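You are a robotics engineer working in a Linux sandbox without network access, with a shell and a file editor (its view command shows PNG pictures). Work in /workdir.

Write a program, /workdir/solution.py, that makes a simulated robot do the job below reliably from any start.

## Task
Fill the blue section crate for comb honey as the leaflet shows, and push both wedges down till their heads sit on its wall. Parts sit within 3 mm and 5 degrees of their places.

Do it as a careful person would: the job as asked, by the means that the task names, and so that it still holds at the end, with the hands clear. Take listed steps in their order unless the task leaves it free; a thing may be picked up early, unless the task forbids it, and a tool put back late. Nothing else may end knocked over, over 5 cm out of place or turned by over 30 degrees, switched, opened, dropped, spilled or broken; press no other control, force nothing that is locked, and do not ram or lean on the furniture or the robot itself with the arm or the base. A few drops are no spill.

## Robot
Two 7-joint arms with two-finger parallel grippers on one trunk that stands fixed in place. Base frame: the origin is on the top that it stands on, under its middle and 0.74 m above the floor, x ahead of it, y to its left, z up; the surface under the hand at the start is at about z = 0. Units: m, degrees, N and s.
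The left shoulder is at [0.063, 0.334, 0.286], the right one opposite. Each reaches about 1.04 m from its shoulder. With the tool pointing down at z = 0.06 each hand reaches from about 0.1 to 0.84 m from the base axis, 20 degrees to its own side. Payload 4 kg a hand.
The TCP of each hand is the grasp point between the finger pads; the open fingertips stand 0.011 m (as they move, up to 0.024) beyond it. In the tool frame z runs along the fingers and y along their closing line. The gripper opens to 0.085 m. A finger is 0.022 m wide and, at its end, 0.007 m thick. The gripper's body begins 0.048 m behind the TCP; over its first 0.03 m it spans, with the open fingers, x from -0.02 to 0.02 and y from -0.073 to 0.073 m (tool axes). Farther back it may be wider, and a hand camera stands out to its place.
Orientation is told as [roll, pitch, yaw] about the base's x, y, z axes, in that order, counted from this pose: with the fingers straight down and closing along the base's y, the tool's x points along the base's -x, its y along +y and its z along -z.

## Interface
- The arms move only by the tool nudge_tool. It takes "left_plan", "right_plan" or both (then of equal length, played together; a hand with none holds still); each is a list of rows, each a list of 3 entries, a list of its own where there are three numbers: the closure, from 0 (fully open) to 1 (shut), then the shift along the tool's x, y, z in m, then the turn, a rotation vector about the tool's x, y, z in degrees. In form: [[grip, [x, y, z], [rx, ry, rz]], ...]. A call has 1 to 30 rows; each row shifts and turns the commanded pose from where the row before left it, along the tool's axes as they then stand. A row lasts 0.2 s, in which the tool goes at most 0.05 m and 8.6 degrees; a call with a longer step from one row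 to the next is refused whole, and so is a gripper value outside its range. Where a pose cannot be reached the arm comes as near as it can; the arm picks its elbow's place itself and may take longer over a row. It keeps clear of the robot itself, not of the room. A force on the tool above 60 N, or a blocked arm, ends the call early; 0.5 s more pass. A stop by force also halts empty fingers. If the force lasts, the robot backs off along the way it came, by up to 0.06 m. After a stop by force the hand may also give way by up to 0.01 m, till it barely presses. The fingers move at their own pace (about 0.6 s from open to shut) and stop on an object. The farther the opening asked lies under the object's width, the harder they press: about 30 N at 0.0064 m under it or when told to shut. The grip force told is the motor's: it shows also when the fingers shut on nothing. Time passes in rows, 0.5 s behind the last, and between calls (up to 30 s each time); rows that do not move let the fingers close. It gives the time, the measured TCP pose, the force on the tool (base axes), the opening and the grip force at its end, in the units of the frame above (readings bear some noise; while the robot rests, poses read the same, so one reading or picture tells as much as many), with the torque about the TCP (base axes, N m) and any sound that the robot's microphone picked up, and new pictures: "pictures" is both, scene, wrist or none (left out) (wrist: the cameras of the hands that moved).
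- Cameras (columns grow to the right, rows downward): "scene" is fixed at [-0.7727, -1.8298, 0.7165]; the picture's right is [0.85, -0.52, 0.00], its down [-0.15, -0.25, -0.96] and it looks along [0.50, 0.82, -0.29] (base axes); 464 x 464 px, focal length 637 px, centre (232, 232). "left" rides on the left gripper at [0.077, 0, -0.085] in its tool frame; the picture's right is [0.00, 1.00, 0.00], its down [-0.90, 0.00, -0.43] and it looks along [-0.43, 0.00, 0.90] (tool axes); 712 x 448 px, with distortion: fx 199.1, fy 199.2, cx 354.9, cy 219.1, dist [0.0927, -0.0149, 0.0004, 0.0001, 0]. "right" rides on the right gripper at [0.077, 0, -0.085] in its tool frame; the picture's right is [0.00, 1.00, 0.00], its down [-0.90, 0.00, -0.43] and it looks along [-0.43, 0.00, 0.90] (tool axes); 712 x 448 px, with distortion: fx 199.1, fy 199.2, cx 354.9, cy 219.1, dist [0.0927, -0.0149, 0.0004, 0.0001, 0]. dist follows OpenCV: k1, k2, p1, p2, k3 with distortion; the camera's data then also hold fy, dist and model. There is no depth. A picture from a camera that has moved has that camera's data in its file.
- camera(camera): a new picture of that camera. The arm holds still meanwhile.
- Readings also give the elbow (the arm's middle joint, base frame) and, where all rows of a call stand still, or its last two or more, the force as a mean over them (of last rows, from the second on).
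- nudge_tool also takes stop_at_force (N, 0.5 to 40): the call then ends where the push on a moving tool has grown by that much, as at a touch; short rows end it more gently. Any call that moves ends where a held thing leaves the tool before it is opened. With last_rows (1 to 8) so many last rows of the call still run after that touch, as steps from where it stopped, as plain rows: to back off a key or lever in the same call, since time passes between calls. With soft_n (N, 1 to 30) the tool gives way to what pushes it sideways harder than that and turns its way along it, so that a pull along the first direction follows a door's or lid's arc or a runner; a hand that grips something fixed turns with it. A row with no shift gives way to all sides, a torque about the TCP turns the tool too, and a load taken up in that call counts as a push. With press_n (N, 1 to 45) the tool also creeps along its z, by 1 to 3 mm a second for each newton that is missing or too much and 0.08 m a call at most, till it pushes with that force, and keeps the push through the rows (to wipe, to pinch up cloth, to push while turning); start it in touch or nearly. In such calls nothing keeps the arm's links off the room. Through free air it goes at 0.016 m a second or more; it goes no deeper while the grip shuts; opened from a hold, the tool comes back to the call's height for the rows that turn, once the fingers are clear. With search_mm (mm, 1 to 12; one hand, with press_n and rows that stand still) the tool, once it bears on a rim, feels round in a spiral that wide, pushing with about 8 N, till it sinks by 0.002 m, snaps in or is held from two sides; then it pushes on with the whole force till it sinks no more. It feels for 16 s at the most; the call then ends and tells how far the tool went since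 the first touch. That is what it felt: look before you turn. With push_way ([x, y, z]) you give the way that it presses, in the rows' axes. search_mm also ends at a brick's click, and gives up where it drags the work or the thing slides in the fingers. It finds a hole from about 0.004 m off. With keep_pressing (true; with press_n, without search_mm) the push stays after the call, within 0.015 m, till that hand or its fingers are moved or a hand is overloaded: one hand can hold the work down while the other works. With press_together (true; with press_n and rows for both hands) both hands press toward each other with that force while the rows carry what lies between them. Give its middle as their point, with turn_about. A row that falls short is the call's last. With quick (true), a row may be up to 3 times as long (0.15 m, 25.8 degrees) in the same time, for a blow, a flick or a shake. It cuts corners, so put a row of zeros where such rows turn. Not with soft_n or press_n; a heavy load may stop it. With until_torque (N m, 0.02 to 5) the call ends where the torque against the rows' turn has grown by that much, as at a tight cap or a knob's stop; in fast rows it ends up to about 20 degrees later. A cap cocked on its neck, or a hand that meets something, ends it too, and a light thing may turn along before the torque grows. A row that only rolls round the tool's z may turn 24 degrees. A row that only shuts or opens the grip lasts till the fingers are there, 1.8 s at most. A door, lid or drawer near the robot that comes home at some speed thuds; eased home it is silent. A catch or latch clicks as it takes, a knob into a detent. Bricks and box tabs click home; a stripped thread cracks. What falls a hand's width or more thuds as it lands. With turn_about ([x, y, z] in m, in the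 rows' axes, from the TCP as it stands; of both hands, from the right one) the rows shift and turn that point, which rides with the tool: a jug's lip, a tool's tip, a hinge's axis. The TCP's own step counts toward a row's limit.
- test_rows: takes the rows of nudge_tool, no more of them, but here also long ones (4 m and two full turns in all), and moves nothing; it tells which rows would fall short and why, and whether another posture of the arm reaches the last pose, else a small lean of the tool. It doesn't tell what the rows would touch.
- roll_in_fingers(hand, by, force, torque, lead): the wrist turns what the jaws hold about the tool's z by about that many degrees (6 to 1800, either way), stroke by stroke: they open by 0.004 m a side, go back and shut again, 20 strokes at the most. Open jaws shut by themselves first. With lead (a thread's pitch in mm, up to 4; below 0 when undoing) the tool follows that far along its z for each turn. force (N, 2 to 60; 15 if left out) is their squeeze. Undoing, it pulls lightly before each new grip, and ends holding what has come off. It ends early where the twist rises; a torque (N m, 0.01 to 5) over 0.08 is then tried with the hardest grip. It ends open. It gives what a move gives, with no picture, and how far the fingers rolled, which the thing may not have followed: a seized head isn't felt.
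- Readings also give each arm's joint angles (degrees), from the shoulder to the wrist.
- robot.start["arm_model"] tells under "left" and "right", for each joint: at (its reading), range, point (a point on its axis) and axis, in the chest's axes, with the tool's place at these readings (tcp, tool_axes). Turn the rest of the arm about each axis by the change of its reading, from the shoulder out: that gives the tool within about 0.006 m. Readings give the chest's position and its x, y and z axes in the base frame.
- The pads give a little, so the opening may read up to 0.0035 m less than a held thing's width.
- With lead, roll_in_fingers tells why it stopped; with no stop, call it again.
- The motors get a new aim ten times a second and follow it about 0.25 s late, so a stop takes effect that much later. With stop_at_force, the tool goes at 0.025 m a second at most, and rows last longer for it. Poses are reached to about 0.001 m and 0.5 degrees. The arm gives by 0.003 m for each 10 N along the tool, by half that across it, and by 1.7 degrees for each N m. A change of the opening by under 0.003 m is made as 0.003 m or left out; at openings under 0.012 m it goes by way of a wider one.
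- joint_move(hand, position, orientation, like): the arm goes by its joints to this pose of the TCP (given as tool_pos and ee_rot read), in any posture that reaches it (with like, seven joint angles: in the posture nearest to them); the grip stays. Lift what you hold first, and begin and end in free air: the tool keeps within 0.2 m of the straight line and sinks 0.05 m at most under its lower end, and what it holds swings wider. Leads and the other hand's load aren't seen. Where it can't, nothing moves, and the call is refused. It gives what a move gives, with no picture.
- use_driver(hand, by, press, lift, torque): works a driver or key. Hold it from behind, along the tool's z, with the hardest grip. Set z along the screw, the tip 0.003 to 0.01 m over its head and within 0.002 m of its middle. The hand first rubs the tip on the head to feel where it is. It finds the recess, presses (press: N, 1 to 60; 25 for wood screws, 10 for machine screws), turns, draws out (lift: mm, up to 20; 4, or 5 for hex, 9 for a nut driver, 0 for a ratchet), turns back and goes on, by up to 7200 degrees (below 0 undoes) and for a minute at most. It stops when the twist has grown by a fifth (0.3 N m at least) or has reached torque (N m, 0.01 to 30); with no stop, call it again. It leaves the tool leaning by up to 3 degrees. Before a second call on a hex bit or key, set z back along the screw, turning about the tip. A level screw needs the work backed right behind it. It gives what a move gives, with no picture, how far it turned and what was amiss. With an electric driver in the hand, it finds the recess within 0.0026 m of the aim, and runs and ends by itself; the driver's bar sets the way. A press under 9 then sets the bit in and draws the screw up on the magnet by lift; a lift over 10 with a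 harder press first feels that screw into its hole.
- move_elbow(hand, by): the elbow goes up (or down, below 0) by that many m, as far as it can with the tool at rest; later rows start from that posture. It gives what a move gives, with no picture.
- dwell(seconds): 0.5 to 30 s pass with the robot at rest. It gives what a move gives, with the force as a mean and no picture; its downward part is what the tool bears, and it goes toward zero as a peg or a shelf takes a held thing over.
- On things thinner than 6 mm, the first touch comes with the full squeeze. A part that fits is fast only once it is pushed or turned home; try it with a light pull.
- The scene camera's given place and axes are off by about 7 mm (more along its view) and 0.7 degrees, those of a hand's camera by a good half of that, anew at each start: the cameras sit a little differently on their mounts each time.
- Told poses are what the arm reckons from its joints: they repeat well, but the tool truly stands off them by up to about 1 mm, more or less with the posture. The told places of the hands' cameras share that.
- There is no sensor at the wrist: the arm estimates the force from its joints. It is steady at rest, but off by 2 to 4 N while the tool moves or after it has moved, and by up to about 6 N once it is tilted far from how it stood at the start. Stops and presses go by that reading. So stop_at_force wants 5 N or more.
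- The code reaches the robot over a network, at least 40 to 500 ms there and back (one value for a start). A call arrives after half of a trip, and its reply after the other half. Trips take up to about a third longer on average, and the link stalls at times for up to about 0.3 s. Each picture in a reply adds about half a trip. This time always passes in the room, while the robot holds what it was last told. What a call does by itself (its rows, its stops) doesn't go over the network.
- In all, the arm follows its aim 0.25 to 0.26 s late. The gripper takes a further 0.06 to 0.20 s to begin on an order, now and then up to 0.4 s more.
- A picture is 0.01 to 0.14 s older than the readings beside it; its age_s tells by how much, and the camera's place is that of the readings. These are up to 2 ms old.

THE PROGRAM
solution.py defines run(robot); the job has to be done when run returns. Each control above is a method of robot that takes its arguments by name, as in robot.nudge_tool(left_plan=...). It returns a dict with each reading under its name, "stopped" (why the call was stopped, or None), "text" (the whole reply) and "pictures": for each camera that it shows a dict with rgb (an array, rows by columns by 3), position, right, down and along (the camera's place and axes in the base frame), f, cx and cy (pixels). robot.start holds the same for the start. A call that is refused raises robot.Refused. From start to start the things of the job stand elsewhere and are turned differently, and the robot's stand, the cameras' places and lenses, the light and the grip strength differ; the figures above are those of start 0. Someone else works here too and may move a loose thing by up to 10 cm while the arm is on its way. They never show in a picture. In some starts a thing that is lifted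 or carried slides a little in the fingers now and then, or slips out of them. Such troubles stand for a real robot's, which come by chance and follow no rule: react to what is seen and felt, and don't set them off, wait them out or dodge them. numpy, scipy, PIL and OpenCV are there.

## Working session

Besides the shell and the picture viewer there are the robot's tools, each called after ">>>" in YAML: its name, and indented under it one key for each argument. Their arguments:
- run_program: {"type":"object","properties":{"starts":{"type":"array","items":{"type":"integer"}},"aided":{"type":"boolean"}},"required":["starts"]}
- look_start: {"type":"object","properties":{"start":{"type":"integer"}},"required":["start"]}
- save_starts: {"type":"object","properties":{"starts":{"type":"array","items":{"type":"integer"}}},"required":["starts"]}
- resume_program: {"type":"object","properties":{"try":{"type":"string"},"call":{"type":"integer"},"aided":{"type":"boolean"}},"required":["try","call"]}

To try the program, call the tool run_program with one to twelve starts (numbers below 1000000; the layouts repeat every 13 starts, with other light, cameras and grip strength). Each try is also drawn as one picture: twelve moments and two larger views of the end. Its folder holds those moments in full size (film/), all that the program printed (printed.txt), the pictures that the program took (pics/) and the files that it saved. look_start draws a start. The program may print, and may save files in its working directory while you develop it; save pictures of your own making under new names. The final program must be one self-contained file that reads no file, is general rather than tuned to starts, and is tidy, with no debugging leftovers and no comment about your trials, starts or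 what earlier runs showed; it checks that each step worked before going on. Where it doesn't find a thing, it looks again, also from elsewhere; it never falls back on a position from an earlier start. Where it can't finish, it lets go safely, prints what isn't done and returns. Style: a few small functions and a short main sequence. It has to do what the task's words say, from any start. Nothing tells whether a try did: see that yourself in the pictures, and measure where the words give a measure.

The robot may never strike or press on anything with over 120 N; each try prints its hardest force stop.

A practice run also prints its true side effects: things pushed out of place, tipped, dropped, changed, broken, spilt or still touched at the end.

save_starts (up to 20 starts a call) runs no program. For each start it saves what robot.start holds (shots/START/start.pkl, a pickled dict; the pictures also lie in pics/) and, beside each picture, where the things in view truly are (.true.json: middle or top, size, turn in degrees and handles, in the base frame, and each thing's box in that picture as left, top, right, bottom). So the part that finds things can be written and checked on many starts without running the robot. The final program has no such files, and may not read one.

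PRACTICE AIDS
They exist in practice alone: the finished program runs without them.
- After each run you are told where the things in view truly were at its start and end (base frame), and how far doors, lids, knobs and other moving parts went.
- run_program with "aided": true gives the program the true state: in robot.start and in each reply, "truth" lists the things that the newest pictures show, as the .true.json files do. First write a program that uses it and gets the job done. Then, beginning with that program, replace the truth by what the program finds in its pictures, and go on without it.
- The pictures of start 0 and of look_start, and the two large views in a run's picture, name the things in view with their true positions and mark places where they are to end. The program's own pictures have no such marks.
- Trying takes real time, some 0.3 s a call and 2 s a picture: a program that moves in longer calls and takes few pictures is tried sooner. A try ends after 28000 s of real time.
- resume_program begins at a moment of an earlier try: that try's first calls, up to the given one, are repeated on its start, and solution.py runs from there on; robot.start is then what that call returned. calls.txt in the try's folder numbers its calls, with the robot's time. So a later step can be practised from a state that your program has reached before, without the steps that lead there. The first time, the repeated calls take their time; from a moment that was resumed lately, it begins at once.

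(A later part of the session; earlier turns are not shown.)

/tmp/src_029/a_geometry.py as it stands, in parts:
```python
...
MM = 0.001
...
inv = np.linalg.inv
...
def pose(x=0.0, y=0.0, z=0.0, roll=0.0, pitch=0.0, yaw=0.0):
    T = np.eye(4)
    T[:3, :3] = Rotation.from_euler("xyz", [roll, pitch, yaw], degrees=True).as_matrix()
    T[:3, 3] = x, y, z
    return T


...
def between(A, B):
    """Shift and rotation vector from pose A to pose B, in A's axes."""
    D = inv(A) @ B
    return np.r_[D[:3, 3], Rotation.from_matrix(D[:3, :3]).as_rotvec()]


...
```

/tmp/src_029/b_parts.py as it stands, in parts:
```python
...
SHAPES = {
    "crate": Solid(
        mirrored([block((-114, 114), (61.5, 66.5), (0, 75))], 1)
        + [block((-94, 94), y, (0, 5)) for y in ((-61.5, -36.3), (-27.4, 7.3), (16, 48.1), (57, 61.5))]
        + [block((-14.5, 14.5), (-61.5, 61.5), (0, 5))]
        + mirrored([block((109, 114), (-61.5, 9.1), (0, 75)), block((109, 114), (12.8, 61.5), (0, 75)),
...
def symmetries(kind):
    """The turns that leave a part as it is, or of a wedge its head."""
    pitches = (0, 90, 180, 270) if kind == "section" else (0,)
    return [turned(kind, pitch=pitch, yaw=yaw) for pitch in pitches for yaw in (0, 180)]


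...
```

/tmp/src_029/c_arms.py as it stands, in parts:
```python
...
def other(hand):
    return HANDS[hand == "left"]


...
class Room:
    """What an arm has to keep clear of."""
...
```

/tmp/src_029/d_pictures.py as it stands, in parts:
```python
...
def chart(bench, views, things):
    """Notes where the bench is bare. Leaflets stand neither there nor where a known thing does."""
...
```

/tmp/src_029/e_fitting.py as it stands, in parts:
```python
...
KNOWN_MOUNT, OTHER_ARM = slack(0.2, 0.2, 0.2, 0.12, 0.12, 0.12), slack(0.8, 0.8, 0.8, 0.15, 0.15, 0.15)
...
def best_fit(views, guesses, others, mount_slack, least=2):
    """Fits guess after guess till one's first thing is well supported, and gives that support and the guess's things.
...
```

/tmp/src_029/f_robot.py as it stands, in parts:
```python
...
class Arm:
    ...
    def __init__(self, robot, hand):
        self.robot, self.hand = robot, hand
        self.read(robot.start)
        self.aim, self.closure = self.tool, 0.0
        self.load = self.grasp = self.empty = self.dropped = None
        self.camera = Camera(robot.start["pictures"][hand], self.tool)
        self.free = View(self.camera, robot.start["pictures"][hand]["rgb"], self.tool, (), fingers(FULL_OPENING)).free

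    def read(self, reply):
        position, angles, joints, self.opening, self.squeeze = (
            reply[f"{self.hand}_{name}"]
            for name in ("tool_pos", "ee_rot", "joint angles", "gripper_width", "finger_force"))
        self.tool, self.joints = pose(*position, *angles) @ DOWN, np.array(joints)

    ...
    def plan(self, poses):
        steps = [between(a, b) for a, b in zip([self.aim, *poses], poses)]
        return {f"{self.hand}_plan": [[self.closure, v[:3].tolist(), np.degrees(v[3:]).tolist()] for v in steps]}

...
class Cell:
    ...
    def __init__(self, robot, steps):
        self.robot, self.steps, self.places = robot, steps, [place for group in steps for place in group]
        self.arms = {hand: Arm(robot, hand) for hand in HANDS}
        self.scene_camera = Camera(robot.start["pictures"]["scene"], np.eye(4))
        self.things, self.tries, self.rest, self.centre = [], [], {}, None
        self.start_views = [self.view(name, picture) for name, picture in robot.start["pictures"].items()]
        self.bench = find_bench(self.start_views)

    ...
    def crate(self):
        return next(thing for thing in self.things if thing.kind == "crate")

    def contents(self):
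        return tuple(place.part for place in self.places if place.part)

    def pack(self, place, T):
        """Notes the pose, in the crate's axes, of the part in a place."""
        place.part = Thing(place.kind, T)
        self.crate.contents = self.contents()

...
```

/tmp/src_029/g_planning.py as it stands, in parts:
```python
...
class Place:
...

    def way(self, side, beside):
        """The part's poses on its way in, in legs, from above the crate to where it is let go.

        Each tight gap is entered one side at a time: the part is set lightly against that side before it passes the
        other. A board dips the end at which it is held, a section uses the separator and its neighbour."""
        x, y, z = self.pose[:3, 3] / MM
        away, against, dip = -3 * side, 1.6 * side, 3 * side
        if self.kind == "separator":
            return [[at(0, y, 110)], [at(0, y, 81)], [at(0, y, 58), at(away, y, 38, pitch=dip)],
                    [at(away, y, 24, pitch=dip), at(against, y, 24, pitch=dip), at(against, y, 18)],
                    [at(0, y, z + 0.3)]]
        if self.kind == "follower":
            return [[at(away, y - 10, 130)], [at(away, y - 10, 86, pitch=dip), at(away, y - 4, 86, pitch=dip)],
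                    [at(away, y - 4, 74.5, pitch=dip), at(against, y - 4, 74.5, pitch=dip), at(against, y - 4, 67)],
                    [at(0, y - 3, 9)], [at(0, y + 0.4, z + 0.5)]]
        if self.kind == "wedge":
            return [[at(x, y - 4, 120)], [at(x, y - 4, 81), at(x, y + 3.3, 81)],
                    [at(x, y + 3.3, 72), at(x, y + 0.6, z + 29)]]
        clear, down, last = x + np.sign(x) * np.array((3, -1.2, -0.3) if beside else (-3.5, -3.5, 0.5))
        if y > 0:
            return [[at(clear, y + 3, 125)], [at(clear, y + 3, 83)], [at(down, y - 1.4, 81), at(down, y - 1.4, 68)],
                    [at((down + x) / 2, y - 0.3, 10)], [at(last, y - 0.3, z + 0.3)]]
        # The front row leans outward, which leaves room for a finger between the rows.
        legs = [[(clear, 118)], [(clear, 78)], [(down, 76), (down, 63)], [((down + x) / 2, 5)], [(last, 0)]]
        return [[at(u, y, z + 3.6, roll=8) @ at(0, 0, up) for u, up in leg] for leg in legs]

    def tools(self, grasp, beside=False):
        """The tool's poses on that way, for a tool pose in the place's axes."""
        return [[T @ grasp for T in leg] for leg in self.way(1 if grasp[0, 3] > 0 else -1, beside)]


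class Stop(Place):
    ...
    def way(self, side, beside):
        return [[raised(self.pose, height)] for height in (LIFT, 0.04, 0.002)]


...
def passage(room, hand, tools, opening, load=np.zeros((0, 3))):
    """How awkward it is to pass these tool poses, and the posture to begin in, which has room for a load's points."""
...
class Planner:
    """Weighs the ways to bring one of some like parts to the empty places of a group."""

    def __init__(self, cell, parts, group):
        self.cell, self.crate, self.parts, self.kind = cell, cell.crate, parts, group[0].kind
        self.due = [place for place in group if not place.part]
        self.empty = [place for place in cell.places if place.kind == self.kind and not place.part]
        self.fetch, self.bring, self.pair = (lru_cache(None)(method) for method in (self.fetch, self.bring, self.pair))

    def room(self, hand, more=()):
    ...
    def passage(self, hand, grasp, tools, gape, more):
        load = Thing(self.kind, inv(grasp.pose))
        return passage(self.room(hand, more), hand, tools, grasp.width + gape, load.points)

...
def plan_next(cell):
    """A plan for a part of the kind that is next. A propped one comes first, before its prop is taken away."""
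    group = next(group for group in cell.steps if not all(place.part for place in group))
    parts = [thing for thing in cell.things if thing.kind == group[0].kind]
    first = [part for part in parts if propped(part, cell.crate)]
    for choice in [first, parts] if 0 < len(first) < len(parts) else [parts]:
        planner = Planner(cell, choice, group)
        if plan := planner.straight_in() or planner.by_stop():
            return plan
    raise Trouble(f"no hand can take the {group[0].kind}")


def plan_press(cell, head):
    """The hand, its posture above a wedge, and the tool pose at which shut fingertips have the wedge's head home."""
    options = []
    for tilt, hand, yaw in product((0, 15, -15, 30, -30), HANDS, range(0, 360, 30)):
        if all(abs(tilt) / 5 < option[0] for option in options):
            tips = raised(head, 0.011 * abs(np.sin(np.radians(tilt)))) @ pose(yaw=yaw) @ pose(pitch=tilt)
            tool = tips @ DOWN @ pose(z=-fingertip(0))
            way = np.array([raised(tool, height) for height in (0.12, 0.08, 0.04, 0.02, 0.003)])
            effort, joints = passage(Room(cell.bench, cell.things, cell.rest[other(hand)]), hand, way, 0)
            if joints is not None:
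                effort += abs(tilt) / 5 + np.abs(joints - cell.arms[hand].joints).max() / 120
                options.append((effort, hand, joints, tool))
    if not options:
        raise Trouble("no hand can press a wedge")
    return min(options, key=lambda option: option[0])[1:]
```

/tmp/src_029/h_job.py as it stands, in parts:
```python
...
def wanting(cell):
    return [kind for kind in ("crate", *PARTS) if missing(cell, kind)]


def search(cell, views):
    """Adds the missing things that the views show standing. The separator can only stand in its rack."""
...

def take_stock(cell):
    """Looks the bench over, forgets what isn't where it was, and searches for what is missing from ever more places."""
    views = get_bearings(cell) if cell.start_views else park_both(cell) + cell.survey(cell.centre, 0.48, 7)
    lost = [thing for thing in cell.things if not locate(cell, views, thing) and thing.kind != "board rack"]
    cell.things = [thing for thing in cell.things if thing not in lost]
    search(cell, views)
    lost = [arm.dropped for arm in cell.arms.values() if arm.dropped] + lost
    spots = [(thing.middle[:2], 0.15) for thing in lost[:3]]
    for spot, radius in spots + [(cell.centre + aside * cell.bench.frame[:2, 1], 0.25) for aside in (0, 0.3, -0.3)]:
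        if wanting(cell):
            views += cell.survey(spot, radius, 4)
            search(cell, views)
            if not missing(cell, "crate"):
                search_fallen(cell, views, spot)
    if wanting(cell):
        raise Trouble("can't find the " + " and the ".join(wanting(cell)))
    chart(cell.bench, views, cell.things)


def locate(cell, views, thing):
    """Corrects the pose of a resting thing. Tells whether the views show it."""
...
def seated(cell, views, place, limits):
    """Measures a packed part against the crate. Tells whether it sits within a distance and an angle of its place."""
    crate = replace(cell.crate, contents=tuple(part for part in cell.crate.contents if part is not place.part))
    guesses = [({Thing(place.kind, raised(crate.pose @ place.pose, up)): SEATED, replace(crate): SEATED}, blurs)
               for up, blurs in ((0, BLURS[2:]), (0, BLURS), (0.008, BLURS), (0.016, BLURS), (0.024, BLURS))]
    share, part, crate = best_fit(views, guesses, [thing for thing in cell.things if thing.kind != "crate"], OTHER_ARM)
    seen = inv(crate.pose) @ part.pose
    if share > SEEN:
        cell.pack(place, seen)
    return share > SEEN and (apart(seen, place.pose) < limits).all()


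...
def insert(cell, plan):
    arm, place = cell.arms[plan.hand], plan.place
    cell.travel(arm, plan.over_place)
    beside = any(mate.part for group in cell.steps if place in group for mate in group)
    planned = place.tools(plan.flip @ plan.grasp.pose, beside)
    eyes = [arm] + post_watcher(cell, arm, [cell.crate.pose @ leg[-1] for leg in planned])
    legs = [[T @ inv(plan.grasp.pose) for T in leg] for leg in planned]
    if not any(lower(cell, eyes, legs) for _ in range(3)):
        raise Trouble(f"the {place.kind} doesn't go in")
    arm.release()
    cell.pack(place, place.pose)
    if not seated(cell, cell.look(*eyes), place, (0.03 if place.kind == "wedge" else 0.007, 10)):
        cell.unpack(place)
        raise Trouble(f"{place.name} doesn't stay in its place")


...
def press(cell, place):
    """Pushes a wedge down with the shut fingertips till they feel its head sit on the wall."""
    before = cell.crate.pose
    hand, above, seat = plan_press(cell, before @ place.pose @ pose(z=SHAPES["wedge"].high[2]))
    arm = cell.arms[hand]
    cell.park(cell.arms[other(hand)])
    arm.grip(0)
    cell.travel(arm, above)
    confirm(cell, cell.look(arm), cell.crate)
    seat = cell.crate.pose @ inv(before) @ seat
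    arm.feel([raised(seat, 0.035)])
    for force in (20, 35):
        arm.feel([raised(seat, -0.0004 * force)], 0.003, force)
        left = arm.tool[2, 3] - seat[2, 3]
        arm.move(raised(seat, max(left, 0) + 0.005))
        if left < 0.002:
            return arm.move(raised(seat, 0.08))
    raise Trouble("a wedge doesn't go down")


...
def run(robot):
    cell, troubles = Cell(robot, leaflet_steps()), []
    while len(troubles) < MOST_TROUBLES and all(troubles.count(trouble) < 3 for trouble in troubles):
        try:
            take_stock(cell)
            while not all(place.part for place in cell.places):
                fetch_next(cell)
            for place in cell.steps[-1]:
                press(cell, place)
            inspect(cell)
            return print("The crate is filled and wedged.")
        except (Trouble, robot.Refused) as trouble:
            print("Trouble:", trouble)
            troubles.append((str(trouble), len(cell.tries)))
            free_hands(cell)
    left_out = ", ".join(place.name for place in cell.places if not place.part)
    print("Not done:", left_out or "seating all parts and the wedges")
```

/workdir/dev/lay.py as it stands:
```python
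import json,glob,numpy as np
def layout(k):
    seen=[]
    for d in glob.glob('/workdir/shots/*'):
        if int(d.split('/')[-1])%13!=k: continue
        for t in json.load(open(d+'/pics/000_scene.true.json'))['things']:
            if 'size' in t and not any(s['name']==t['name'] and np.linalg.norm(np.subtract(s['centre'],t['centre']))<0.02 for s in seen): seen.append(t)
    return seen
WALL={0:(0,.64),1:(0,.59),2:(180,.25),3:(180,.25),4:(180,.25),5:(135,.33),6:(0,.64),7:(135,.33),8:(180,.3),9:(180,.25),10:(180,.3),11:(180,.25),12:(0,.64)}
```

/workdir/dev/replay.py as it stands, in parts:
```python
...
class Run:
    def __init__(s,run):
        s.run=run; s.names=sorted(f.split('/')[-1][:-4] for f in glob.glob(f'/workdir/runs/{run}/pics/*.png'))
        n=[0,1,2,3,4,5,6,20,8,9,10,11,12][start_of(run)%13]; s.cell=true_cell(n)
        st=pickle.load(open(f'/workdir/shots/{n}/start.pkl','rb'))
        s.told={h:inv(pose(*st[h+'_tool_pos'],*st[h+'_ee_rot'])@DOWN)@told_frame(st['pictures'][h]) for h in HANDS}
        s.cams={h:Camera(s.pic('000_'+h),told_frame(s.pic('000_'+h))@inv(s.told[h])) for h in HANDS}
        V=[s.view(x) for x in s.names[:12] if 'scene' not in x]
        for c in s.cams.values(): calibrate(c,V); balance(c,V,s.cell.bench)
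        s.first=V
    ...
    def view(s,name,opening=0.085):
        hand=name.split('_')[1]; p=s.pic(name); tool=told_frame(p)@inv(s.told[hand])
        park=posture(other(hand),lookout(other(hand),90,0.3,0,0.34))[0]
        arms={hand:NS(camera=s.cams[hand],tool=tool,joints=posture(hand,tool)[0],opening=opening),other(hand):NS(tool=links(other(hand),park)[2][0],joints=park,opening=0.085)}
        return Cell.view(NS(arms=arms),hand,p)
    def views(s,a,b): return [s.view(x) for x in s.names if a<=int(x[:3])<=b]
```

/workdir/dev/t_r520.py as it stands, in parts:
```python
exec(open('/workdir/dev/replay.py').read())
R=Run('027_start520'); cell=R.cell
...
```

View /workdir/runs/029_start600/film.png

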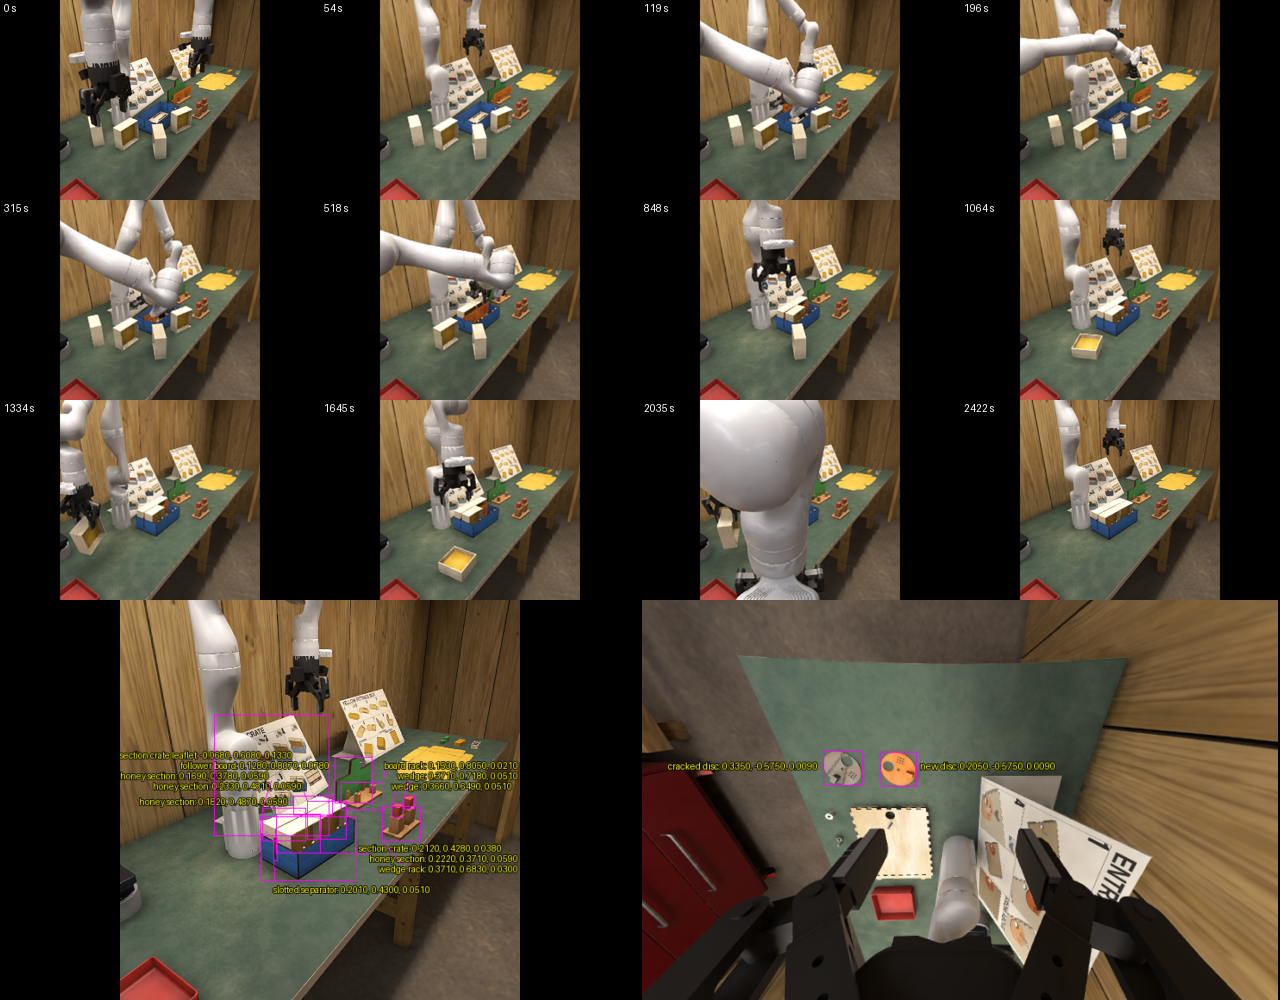

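```bash
cd /workdir; python - <<'E'
import re
L=[l.split() for l in open('runs/029_start600/calls.txt') if l[0].isdigit()]
print(open('runs/029_start600/calls.txt').read()[:300])
# compact
s=''
for l in L:
    c={'nudge_tool':'n','joint_move':'J','dwell':'.','camera':'C'}.get(l[3],'?')
    if int(l[0])%50==0: s+=f'\n{l[0]:>5} {float(l[1]):6.0f} '
    s+=c
print(s)
E
sed -n 1,40p dev/t_520.py
```

```text
1 1.0 s nudge_tool
2 1.9 s nudge_tool
3 10.4 s joint_move
4 11.6 s dwell
5 11.8 s camera
6 16.1 s joint_move
7 20.2 s joint_move
8 21.4 s dwell
9 21.6 s camera
10 22.9 s joint_move
11 24.1 s dwell
12 24.3 s camera
13 26.4 s joint_move
14 27.6 s dwell
15 27.8 s camera
16 30.6 s joint_move
17 31.7 s d
nnJ.CJJ.CJ.CJ.CJ.CJ.CJ.CJ.CJJJJ.CJJnJ.Cn.CnnnnJnJ
   50    113 JJ.CCn.CCn.CCn.CCnJJJJnJJJJ.CCn.CCn.CCn.CCnnnnnnJ.
  100    196 CJJJJ.CJn.CJ.CJ.CJ.CJ.CJJJJ.CJ.CJJJnJ.Cn.CnnnnJnJJ
  150    298 J.CCn.CCn.CCn.CCn.CCn.CCnnn.CCJJJnJJ.Cn.CnnnnJJJnJ
  200    397 JJ.CCn.CCn.CCn.CCn.CCn.CCnnn.CCJJJnJ.Cn.CnnnnJJnJJ
  250    486 JJ.CCn.CCn.CCn.CCn.CCn.CCnnn.CCJnJ.Cn.CnnnnJJJnJ.C
  300    573 Cn.CCnnnJ.CJJJJ.CJ.CJ.CJ.CJ.CJ.CJJJJn.CJ.CJJJnJ.Cn
  350    697 .CnnnnJJnJJJJ.CCn.CCn.CCn.CCn.CCn.CCn.CCn.CCn.CCnn
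  400    762 JJJJJnJJ.CCn.CCn.CCn.CCnnnnnnJ.CJJ.CJn.CJ.CJ.CJ.CJ
  450    849 .CJJJJ.CJ.CJJJnJ.Cn.CnnnnJJnJJJJ.CCn.CCn.CCn.CCn.C
  500    967 Cn.CCn.CCn.CCn.CCnnJJJJnn.CJ.CJn.CJ.CJ.CJ.CJ.CJJJJ
  550   1049 .CJ.CJJJJ.CJ.CJ.CJJJJ.CJJnJJ.Cn.CnnnnJJJnJJ.CCn.CC
  600   1193 n.CCn.CCnnnnJJnJJ.Cn.CnnnnJJJnJJJJ.CCn.CCn.CCn.CCn
  650   1295 .CCn.CCn.CCn.CCn.CCnnJJJJJnJJ.CCn.CCn.CCn.CCnnnnnn
  700   1374 JJ.CJJ.CJn.CJ.CJ.CJ.CJ.CJJJJ.CJ.CJJJnJJ.Cn.CnnnnJJ
  750   1497 JnJJJJ.CCn.CCn.CCn.CCn.CCn.CCn.CCn.CCn.CCnnJJJJnn.
  800   1574 CJJ.CJn.CJ.CJ.CJ.CJ.CJJJJ.CJ.CJJJJJ.CJ.CJJJJ.CJ.CJ
  850   1679 JJnJJ.Cn.CnnnnJJnJJ.CCn.CCn.CCn.CCnnnnJJnJ.Cn.Cnnn
  900   1840 nn.CJJ.CJn.CJ.CJ.CJ.CJ.CJJJJ.CJ.CJJJnJJ.Cn.CnnnnJJ
  950   1966 nJJJJ.CCn.CCn.CCn.CCn.CCn.CCn.CCn.CCn.CCnnJJJJJJnJ
 1000   2035 JJ.CCn.CCn.CCn.CCnnnnnnJJJ.CJJ.CJn.CJ.CJ.CJ.CJ.CJJ
 1050   2120 JJ.CJ.CJJJnJJ.Cn.CnnnnJJJnJJJ.CCn.CCn.CCn.CCn.CCn.
 1100   2236 CCn.CCnnn.CCnnJ.CJJJ.CJn.CJ.CJ.CJ.CJ.CJJJJ.CJ.CJJJ
 1150   2351 nn.C.CJ.CJ.CJ.CJ.CJ.CJJJJ.CJ.CJJJnn
exec(open('/workdir/dev/t_state.py').read().split("if sys.argv[0]")[0])
def true_cell(s):
    st=pickle.load(open(f'/workdir/shots/{s}/start.pkl','rb')); cell=Cell(Fake(st),leaflet_steps())
    park_both(cell); cell.things=true_things(s)
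    cell.bench=Bench(*pickle.load(open(sorted(glob.glob(f'/workdir/dev/bench{s%13}_*'))[0],'rb')))
    cell.bench.bare=np.full((140,600),0.1)
    return cell
if __name__=='__main__':
  cell=true_cell(0)
  cell.things=[t for t in cell.things if t.kind not in('section','separator')]
  cell.crate.pose=pose(0.215,-0.373,0,yaw=91)
  P=cell.places
  for p in P[:4]: cell.pack(p,p.pose)
  t=Thing('section',pose(0.267,-0.311,0.075,yaw=-91)); cell.things.append(t)
  print(story(cell))
```

```bash
cd /workdir; cat > dev/sheet.py <<'E'
# sheet.py run first last [cols] [crop]: tiles a run's pictures
import sys,glob,cv2,numpy as np
run,a,b=sys.argv[1],int(sys.argv[2]),int(sys.argv[3]); cols=int(sys.argv[4]) if len(sys.argv)>4 else 4; only=sys.argv[5] if len(sys.argv)>5 else ''
F=sorted((int(f.split('/')[-1].split('_')[0]),f) for f in glob.glob(f'/workdir/runs/{run}/pics/*{only}.png'))
T=[]
for n,f in F:
    if a<=n<=b:
        im=cv2.imread(f)[20:400,166:546]; s=1400//cols; im=cv2.resize(im,(s,s)); cv2.putText(im,f.split('/')[-1][:-4],(4,16),0,0.55,(0,255,255),2); T.append(im)
while len(T)%cols: T.append(0*T[0])
cv2.imwrite('/tmp/sheet.png',np.vstack([np.hstack(T[i:i+cols]) for i in range(0,len(T),cols)]))
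E
python dev/sheet.py 029_start600 360 400 4
```

```text
(no output)
```

View /tmp/sheet.png

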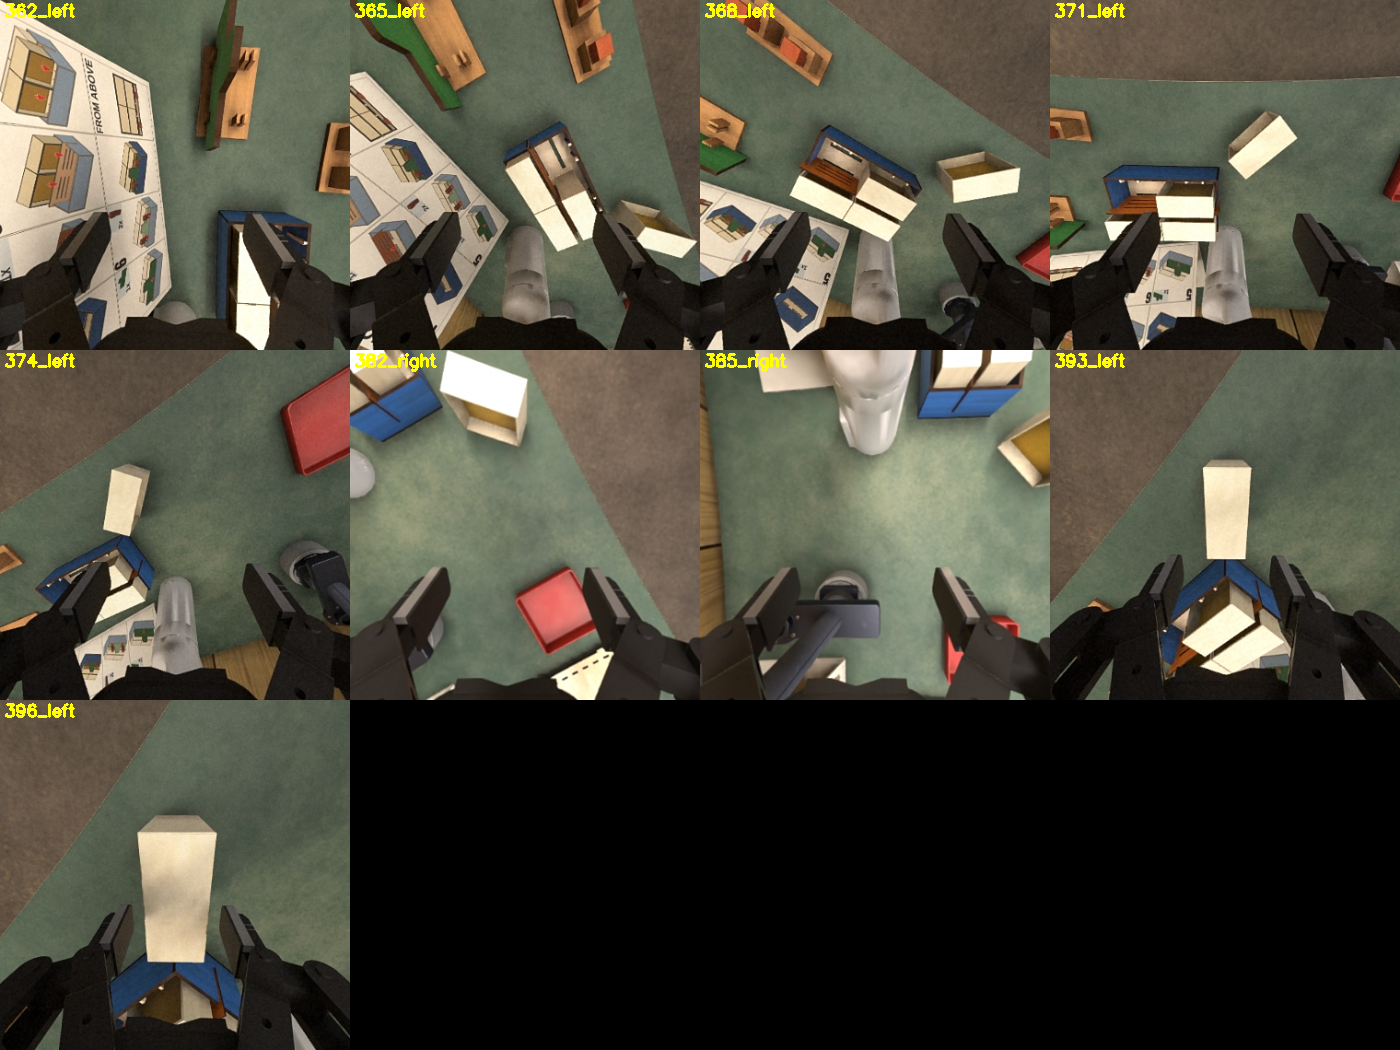

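```bash
cd /workdir; python dev/sheet.py 029_start600 330 345 4; cp /tmp/sheet.png /tmp/s1.png; python dev/sheet.py 029_start600 410 432 4; python -c "
import cv2,numpy as np
cv2.imwrite('/tmp/sheet.png',np.vstack([cv2.imread('/tmp/s1.png'),cv2.imread('/tmp/sheet.png')])[:1400])"; ls runs/029_start600/pics | sed -n '150,290p' | grep png | tr '\n' ' '
```

```text
1155_right.png 1158_left.png 1159_right.png 1162_left.png 1163_right.png 1166_left.png 1167_right.png 1170_left.png 1171_right.png 1176_left.png 1177_right.png 1182_left.png 1188_right.png 1192_left.png 1195_left.png 1198_left.png 1201_left.png 1204_left.png 1210_right.png 1213_right.png 1220_left.png 1222_right.png 1225_left.png 1228_left.png 1231_left.png 1234_left.png 1237_left.png 123_left.png 1243_right.png 1246_right.png 131_right.png 135_left.png 138_left.png 142_left.png 145_left.png 148_left.png 155_right.png 159_right.png 167_left.png 170_left.png 183_left.png 184_right.png 187_left.png 188_right.png 191_left.png 192_right.png 195_left.png 196_right.png 200_left.png 201_right.png 204_left.png 205_right.png 210_left.png 211_right.png 220_left.png 224_left.png 238_left.png 239_right.png 242_left.png 243_right.png 246_left.png 247_right.png 251_left.png 252_right.png 255_left.png 256_right.png 259_left.png 260_right.png 265_left.png 266_right.png 274_left.png 
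```

View /tmp/sheet.png

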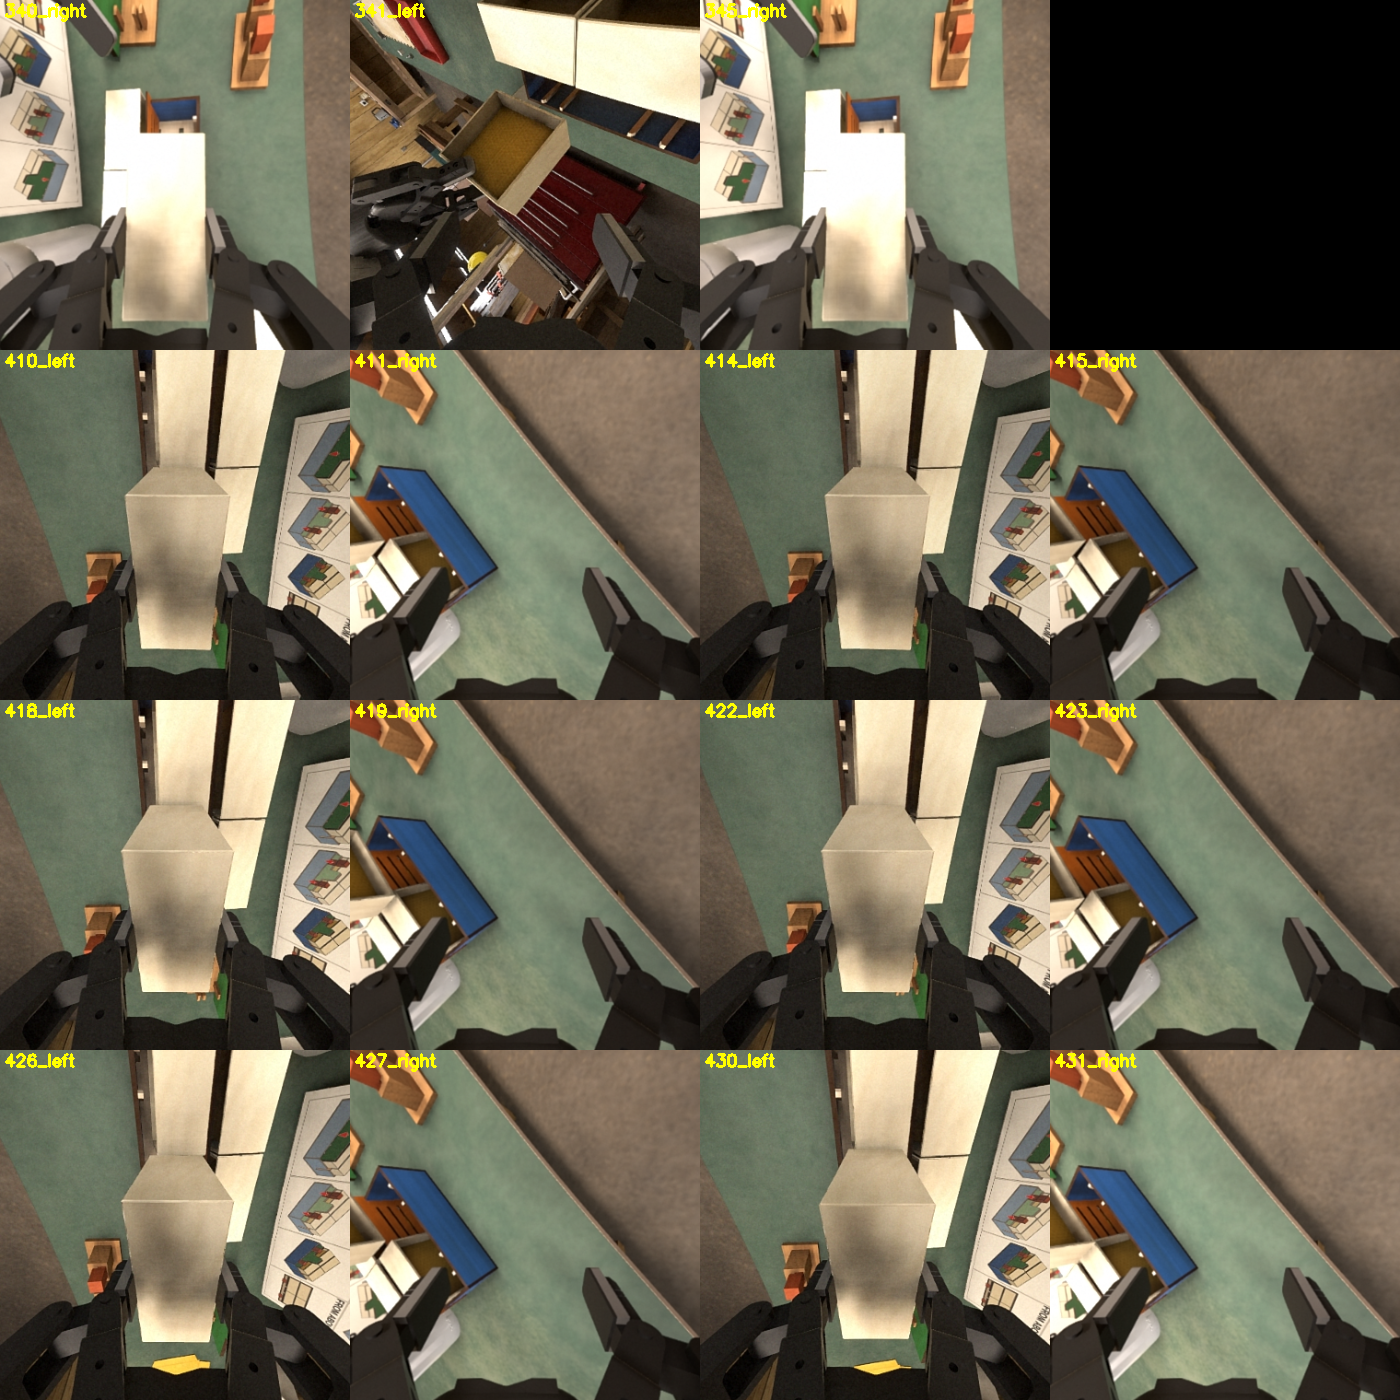

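```bash
cd /workdir; python - <<'E'
s=open('dev/replay.py').read()
s=s.replace("s.names=sorted(f.split('/')[-1][:-4] for f in glob.glob(f'/workdir/runs/{run}/pics/*.png'))","s.names=sorted((f.split('/')[-1][:-4] for f in glob.glob(f'/workdir/runs/{run}/pics/*.png')),key=lambda x:int(x.split('_')[0]))")
s=s.replace("a<=int(x[:3])<=b","a<=int(x.split('_')[0])<=b")
open('dev/replay.py','w').write(s)
E
grep -n "def draw\|def tile\|def true_things" -A8 dev/lib.py | head -50
cat > /tmp/t600.py <<'E'
exec(open('/workdir/dev/replay.py').read())
np.set_printoptions(precision=3,suppress=True,linewidth=200)
R=Run('029_start600'); cell=R.cell
md=lambda v:' '.join(f'{x:.1f}' for x in np.r_[v[:3]*1000,np.degrees(v[3:])])
cell.things=[t for t in cell.things if t.kind not in('section','separator')]
cell.crate.pose=pose(0.215,0.462,0,yaw=91)
for p in cell.places[:3]: cell.pack(p,p.pose)
V=R.views(355,390); print(len(V))
print(locate(cell,V,cell.crate),md(between(np.eye(4),cell.crate.pose)))
cell.centre=cell.crate.pose[:2,3]; search(cell,V); print(wanting(cell))
for t in cell.things:
    if t.kind=='section': print(md(between(cell.crate.pose,t.pose)))
for n in R.names:
    k=int(n.split('_')[0])
    if 335<=k<=470:
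        v=R.view(n); T=inv(cell.crate.pose)@v.carrier; print(n,T[:3,3],T[:3,2],T[:3,0])
E
OMP_NUM_THREADS=1 python /tmp/t600.py
```

```text
8:def true_things(s):
9-    return [Thing(K[t['name']],pose(t['centre'][0],t['centre'][1],t['foot_top_z'][0],yaw=t['yaw'])) for t in layout(s%13) if K.get(t['name']) in SHAPES]
10-def load_run(run,which=None,told=False):
11-    """views of a run, rebuilt offline"""
12-    fs=sorted(glob.glob(f'/workdir/runs/{run}/v*.pkl')); cams={}; views=[]
13-    for i,f in enumerate(fs):
14-        if i>2 and which is not None and i not in which: continue
15-        d=pickle.load(open(f,'rb')); n=d['name']
16-        if n not in cams: cams[n]=Camera(d['picture'],np.eye(4) if n=='scene' else d['arms'][n]['tool'])
--
23:def draw(view,things,scale=2,others=(),box=None):
24-    im=cv2.resize(view.rgb[...,::-1].astype(np.uint8),None,fx=scale,fy=scale,interpolation=cv2.INTER_CUBIC)
25-    for t in things:
26-        tr=Trace(view,t,[*things,*others],2)
27-        if not tr.count: continue
28-        sure=tr.pull(np.zeros(12),0.5)[1]/tr.weight
29-        for p,s in zip((tr.pixels+0.5)*scale-0.5,sure): cv2.circle(im,tuple(int(round(x)) for x in p),0 if scale<3 else 1,(0,255,0) if s>0.5 else (255,0,255),-1)
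30-    return im[::-1,::-1].copy() if view.camera.lens.size[0]>500 else im
31:def tile(ims,cols,out='/tmp/m.png'):
32-    H=max(i.shape[0] for i in ims);W=max(i.shape[1] for i in ims)
33-    ims=[np.pad(i,((0,H-i.shape[0]),(0,W-i.shape[1]),(0,0))) for i in ims]
34-    while len(ims)%cols: ims.append(ims[0]*0)
35-    cv2.imwrite(out,np.vstack([np.hstack(ims[i:i+cols]) for i in range(0,len(ims),cols)]).astype(np.uint8))
36-def mmdeg(v): return np.r_[v[:3]*1000,np.degrees(v[3:])].round(2)
37-SURVEYS=sorted((g.split('/')[-1] for g in glob.glob('/workdir/runs/009_*')+glob.glob('/workdir/runs/010_*')),key=lambda r:int(r.split('start')[1])%13)
38-def start_of(run): return int(run.split('start')[1])
39-def load_view(run,n):
8
True 213.1 461.0 0.3 0.0 0.1 89.4
['section']
-188.8 -138.3 0.5 -0.1 0.2 44.0
340_right [-0.061 -0.048  0.234] [ 0.498  0.123 -0.858] [ 0.867 -0.067  0.494]
341_left [0.058 0.021 0.24 ] [-0.63  -0.576 -0.521] [-0.26   0.788 -0.558]
345_right [-0.061 -0.046  0.234] [ 0.499  0.119 -0.858] [ 0.866 -0.075  0.494]
346_left [0.058 0.021 0.24 ] [-0.63  -0.576 -0.521] [-0.26   0.788 -0.557]
352_left [0.168 0.155 0.34 ] [-0.009 -0.001 -1.   ] [ 1.     0.01  -0.009]
358_right [-1.093  0.142  0.341] [-0.001 -0.004 -1.   ] [-1.    -0.014  0.001]
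362_left [0.168 0.156 0.28 ] [ 0.333  0.002 -0.943] [0.943 0.01  0.333]
365_left [0.129 0.005 0.331] [-0.006  0.    -1.   ] [ 0.869 -0.494 -0.005]
368_left [ 0.02  -0.105  0.331] [-0.009  0.001 -1.   ] [ 0.509 -0.861 -0.005]
371_left [-0.13  -0.148  0.331] [-0.004  0.005 -1.   ] [ 0.011 -1.    -0.005]
374_left [-0.282 -0.108  0.331] [-0.005 -0.002 -1.   ] [-0.491 -0.871  0.004]
382_right [-0.401 -0.075  0.281] [ 0.294 -0.173 -0.94 ] [ 0.819 -0.461  0.341]
385_right [-0.343  0.15   0.28 ] [ 0.343  0.002 -0.939] [0.939 0.009 0.343]
393_left [-0.189 -0.138  0.218] [-0.004 -0.    -1.   ] [-0.72  -0.694  0.003]
396_left [-0.189 -0.138  0.138] [-0.004 -0.    -1.   ] [-0.72  -0.694  0.003]
410_left [ 0.05  -0.045  0.232] [ 0.002  0.139 -0.99 ] [-1.     0.004 -0.001]
411_right [-0.137 -0.216  0.171] [ 0.42   0.177 -0.89 ] [ 0.672 -0.719  0.174]
414_left [ 0.05  -0.045  0.231] [ 0.007  0.132 -0.991] [-1.     0.004 -0.006]
415_right [-0.137 -0.216  0.171] [ 0.42   0.177 -0.89 ] [ 0.672 -0.719  0.174]
418_left [ 0.05  -0.044  0.219] [ 0.007  0.132 -0.991] [-1.     0.004 -0.006]
419_right [-0.137 -0.216  0.171] [ 0.42   0.177 -0.89 ] [ 0.672 -0.719  0.174]
422_left [ 0.05  -0.044  0.231] [ 0.007  0.132 -0.991] [-1.     0.004 -0.006]
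423_right [-0.137 -0.216  0.171] [ 0.42   0.177 -0.89 ] [ 0.672 -0.719  0.174]
426_left [ 0.049 -0.045  0.231] [ 0.117  0.152 -0.982] [-0.993  0.02  -0.115]
427_right [-0.137 -0.216  0.171] [ 0.42   0.177 -0.89 ] [ 0.672 -0.719  0.174]
430_left [ 0.049 -0.043  0.218] [ 0.115  0.149 -0.982] [-0.993  0.02  -0.113]
431_right [-0.137 -0.216  0.171] [ 0.42   0.177 -0.89 ] [ 0.672 -0.719  0.174]
434_left [ 0.049 -0.043  0.232] [ 0.115  0.149 -0.982] [-0.993  0.02  -0.113]
435_right [-0.137 -0.216  0.171] [ 0.42   0.177 -0.89 ] [ 0.672 -0.719  0.174]
438_left [ 0.05  -0.045  0.23 ] [ 0.16   0.153 -0.975] [-0.987  0.027 -0.158]
439_right [-0.137 -0.216  0.171] [ 0.42   0.177 -0.89 ] [ 0.672 -0.719  0.174]
442_left [ 0.05  -0.043  0.218] [ 0.169  0.152 -0.974] [-0.986  0.026 -0.167]
443_right [-0.137 -0.216  0.171] [ 0.42   0.177 -0.89 ] [ 0.672 -0.719  0.174]
456_left [-0.189 -0.138  0.218] [-0.002 -0.003 -1.   ] [-0.722 -0.692  0.004]
457_right [-0.352 -0.086  0.23 ] [ 0.816  0.442 -0.372] [-0.453  0.09  -0.887]
460_left [-0.19  -0.137  0.164] [ 0.152  0.173 -0.973] [-0.703 -0.673 -0.23 ]
461_right [-0.352 -0.086  0.23 ] [ 0.816  0.442 -0.372] [-0.453  0.09  -0.887]
464_left [-0.191 -0.137  0.14 ] [ 0.146  0.181 -0.973] [-0.699 -0.677 -0.231]
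465_right [-0.352 -0.086  0.23 ] [ 0.816  0.442 -0.372] [-0.453  0.09  -0.887]
468_left [-0.19  -0.138  0.114] [ 0.147  0.181 -0.972] [-0.704 -0.672 -0.232]
469_right [-0.352 -0.086  0.23 ] [ 0.816  0.442 -0.372] [-0.453  0.09  -0.887]
```

```bash
cd /workdir; cat dev/ed.py; python - <<'E'
def rep(f,a,b):
    p='src/'+f; s=open(p).read(); assert s.count(a)==1,(f,a,s.count(a)); open(p,'w').write(s.replace(a,b))

# the wedge that is pressed is no obstacle
rep('f_robot.py','''    def pack(self, place, T):''','''    def without(self, place):
        """The crate without the part in a place, and the things outside it."""
        crate = replace(self.crate, contents=tuple(part for part in self.contents() if part is not place.part))
        return crate, [thing for thing in self.things if thing is not self.crate]

    def due(self):
        """The empty places that are next."""
        return next(filter(None, ([place for place in group if not place.part] for group in self.steps)), [])

    def pack(self, place, T):''')
rep('g_planning.py','''def plan_press(cell, head):
    """The hand, its posture above a wedge, and the tool pose at which shut fingertips have the wedge's head home."""
    options = []
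''','''def plan_press(cell, place):
    """The hand, its posture above a wedge, and the tool pose at which shut fingertips have the wedge's head home."""
    crate, others = cell.without(place)
    head, options = crate.pose @ place.pose @ pose(z=SHAPES["wedge"].high[2]), []
''')
rep('g_planning.py','passage(Room(cell.bench, cell.things, cell.rest[other(hand)]), hand, way, 0)','passage(Room(cell.bench, [crate, *others], cell.rest[other(hand)]), hand, way, 0)')
rep('h_job.py','''    hand, above, seat = plan_press(cell, before @ place.pose @ pose(z=SHAPES["wedge"].high[2]))
''','''    hand, above, seat = plan_press(cell, place)
''')
rep('h_job.py','''        if left < 0.002:
            return''','''        if left < 0.002:
            cell.pack(place, place.pose)
            return''')
rep('h_job.py','''    crate = replace(cell.crate, contents=tuple(part for part in cell.crate.contents if part is not place.part))
''','''    crate, others = cell.without(place)
''')
rep('h_job.py','best_fit(views, guesses, [thing for thing in cell.things if thing.kind != "crate"], OTHER_ARM)','best_fit(views, guesses, others, OTHER_ARM)')

# due places
rep('g_planning.py','''    def __init__(self, cell, parts, group):
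        self.cell, self.crate, self.parts, self.kind = cell, cell.crate, parts, group[0].kind
        self.due = [place for place in group if not place.part]
''','''    def __init__(self, cell, parts):
        self.cell, self.crate, self.parts, self.kind, self.due = cell, cell.crate, parts, parts[0].kind, cell.due()
''')
rep('g_planning.py','"""Weighs the ways to bring one of some like parts to the empty places of a group."""','"""Weighs the ways to bring one of some like parts to the places that are due."""')
rep('g_planning.py','''    group = next(group for group in cell.steps if not all(place.part for place in group))
    parts = [thing for thing in cell.things if thing.kind == group[0].kind]
''','''    parts = [thing for thing in cell.things if thing.kind == cell.due()[0].kind]
''')
rep('g_planning.py','planner = Planner(cell, choice, group)','planner = Planner(cell, choice)')
rep('g_planning.py','no hand can take the {group[0].kind}','no hand can take the {parts[0].kind}')
rep('h_job.py','while not all(place.part for place in cell.places):','while cell.due():')

# a part that has dropped into its place
rep('h_job.py','''def take_stock(cell):''','''def count_in(cell):
    """Counts a loose part as packed if it has dropped into a place that is due. Later parts push it the last bit."""
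    for place, part in product(cell.due(), list(cell.things)):
        leeway = np.r_[0.054 if place.kind == "section" else 0.004, 0.01, 0.003, np.radians([7, 3, 6])]
        for T in (inv(cell.crate.pose) @ part.pose @ S for S in symmetries(place.kind)):
            if part.kind == place.kind and (np.abs(between(place.pose, T)) < leeway).all():
                cell.things.remove(part)
                cell.pack(place, T)


def take_stock(cell):''')
rep('h_job.py','''    chart(cell.bench, views, cell.things)

''','''    count_in(cell)
    chart(cell.bench, views, cell.things)

''')
rep('g_planning.py','''    def way(self, side, beside):
        """The part's''','''    def way(self, side, mate):
        """The part's''')
rep('g_planning.py','''A board dips the end at which it is held, a section uses the separator and its neighbour."""''','''A board dips the end at which it is held, a section uses the separator and its mate in the row."""''')
rep('g_planning.py','''        clear, down, last = x + np.sign(x) * np.array((3, -1.2, -0.3) if beside else (-3.5, -3.5, 0.5))
''','''        outward = (3 + max(abs(x) - abs(mate.pose[0, 3]) / MM, 0), -1.2, -0.3) if mate else (-3.5, -3.5, 0.5)
        clear, down, last = x + np.sign(x) * np.array(outward)
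''')
rep('g_planning.py','def tools(self, grasp, beside=False):','def tools(self, grasp, mate=None):')
rep('g_planning.py','else -1, beside)]','else -1, mate)]')
rep('g_planning.py','def way(self, side, beside):','def way(self, side, mate):')
rep('h_job.py','''    beside = any(mate.part for group in cell.steps if place in group for mate in group)
    planned = place.tools(plan.flip @ plan.grasp.pose, beside)
''','''    mate = next((spot.part for group in cell.steps if place in group for spot in group if spot.part), None)
    planned = place.tools(plan.flip @ plan.grasp.pose, mate)
''')
E
python dev/build.py; python dev/lint.py; grep -n "Planner(" dev/*.py; python dev/sheet.py 029_start600 50 85 4
```

```text
def sub(p,*pairs):
    p='/workdir/'+p; s=open(p).read()
    for a,b in pairs:
        assert a in s,(p,a)
        s=s.replace(a,b)
    open(p,'w').write(s)
def cut(p,a,b,new):
    """replace from marker a up to marker b (None: the end)"""
    p='/workdir/'+p; s=open(p).read(); i=s.index(a); j=len(s) if b is None else s.index(b,i+1)
    open(p,'w').write(s[:i]+new+s[j:])
1866 lines
unused top ['run']
unused methods []
unused attrs set()
turned undefined {'angles'}
tumbles long 30
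route long 50
__init__ long 28
way unused {'side', 'mate'}
```

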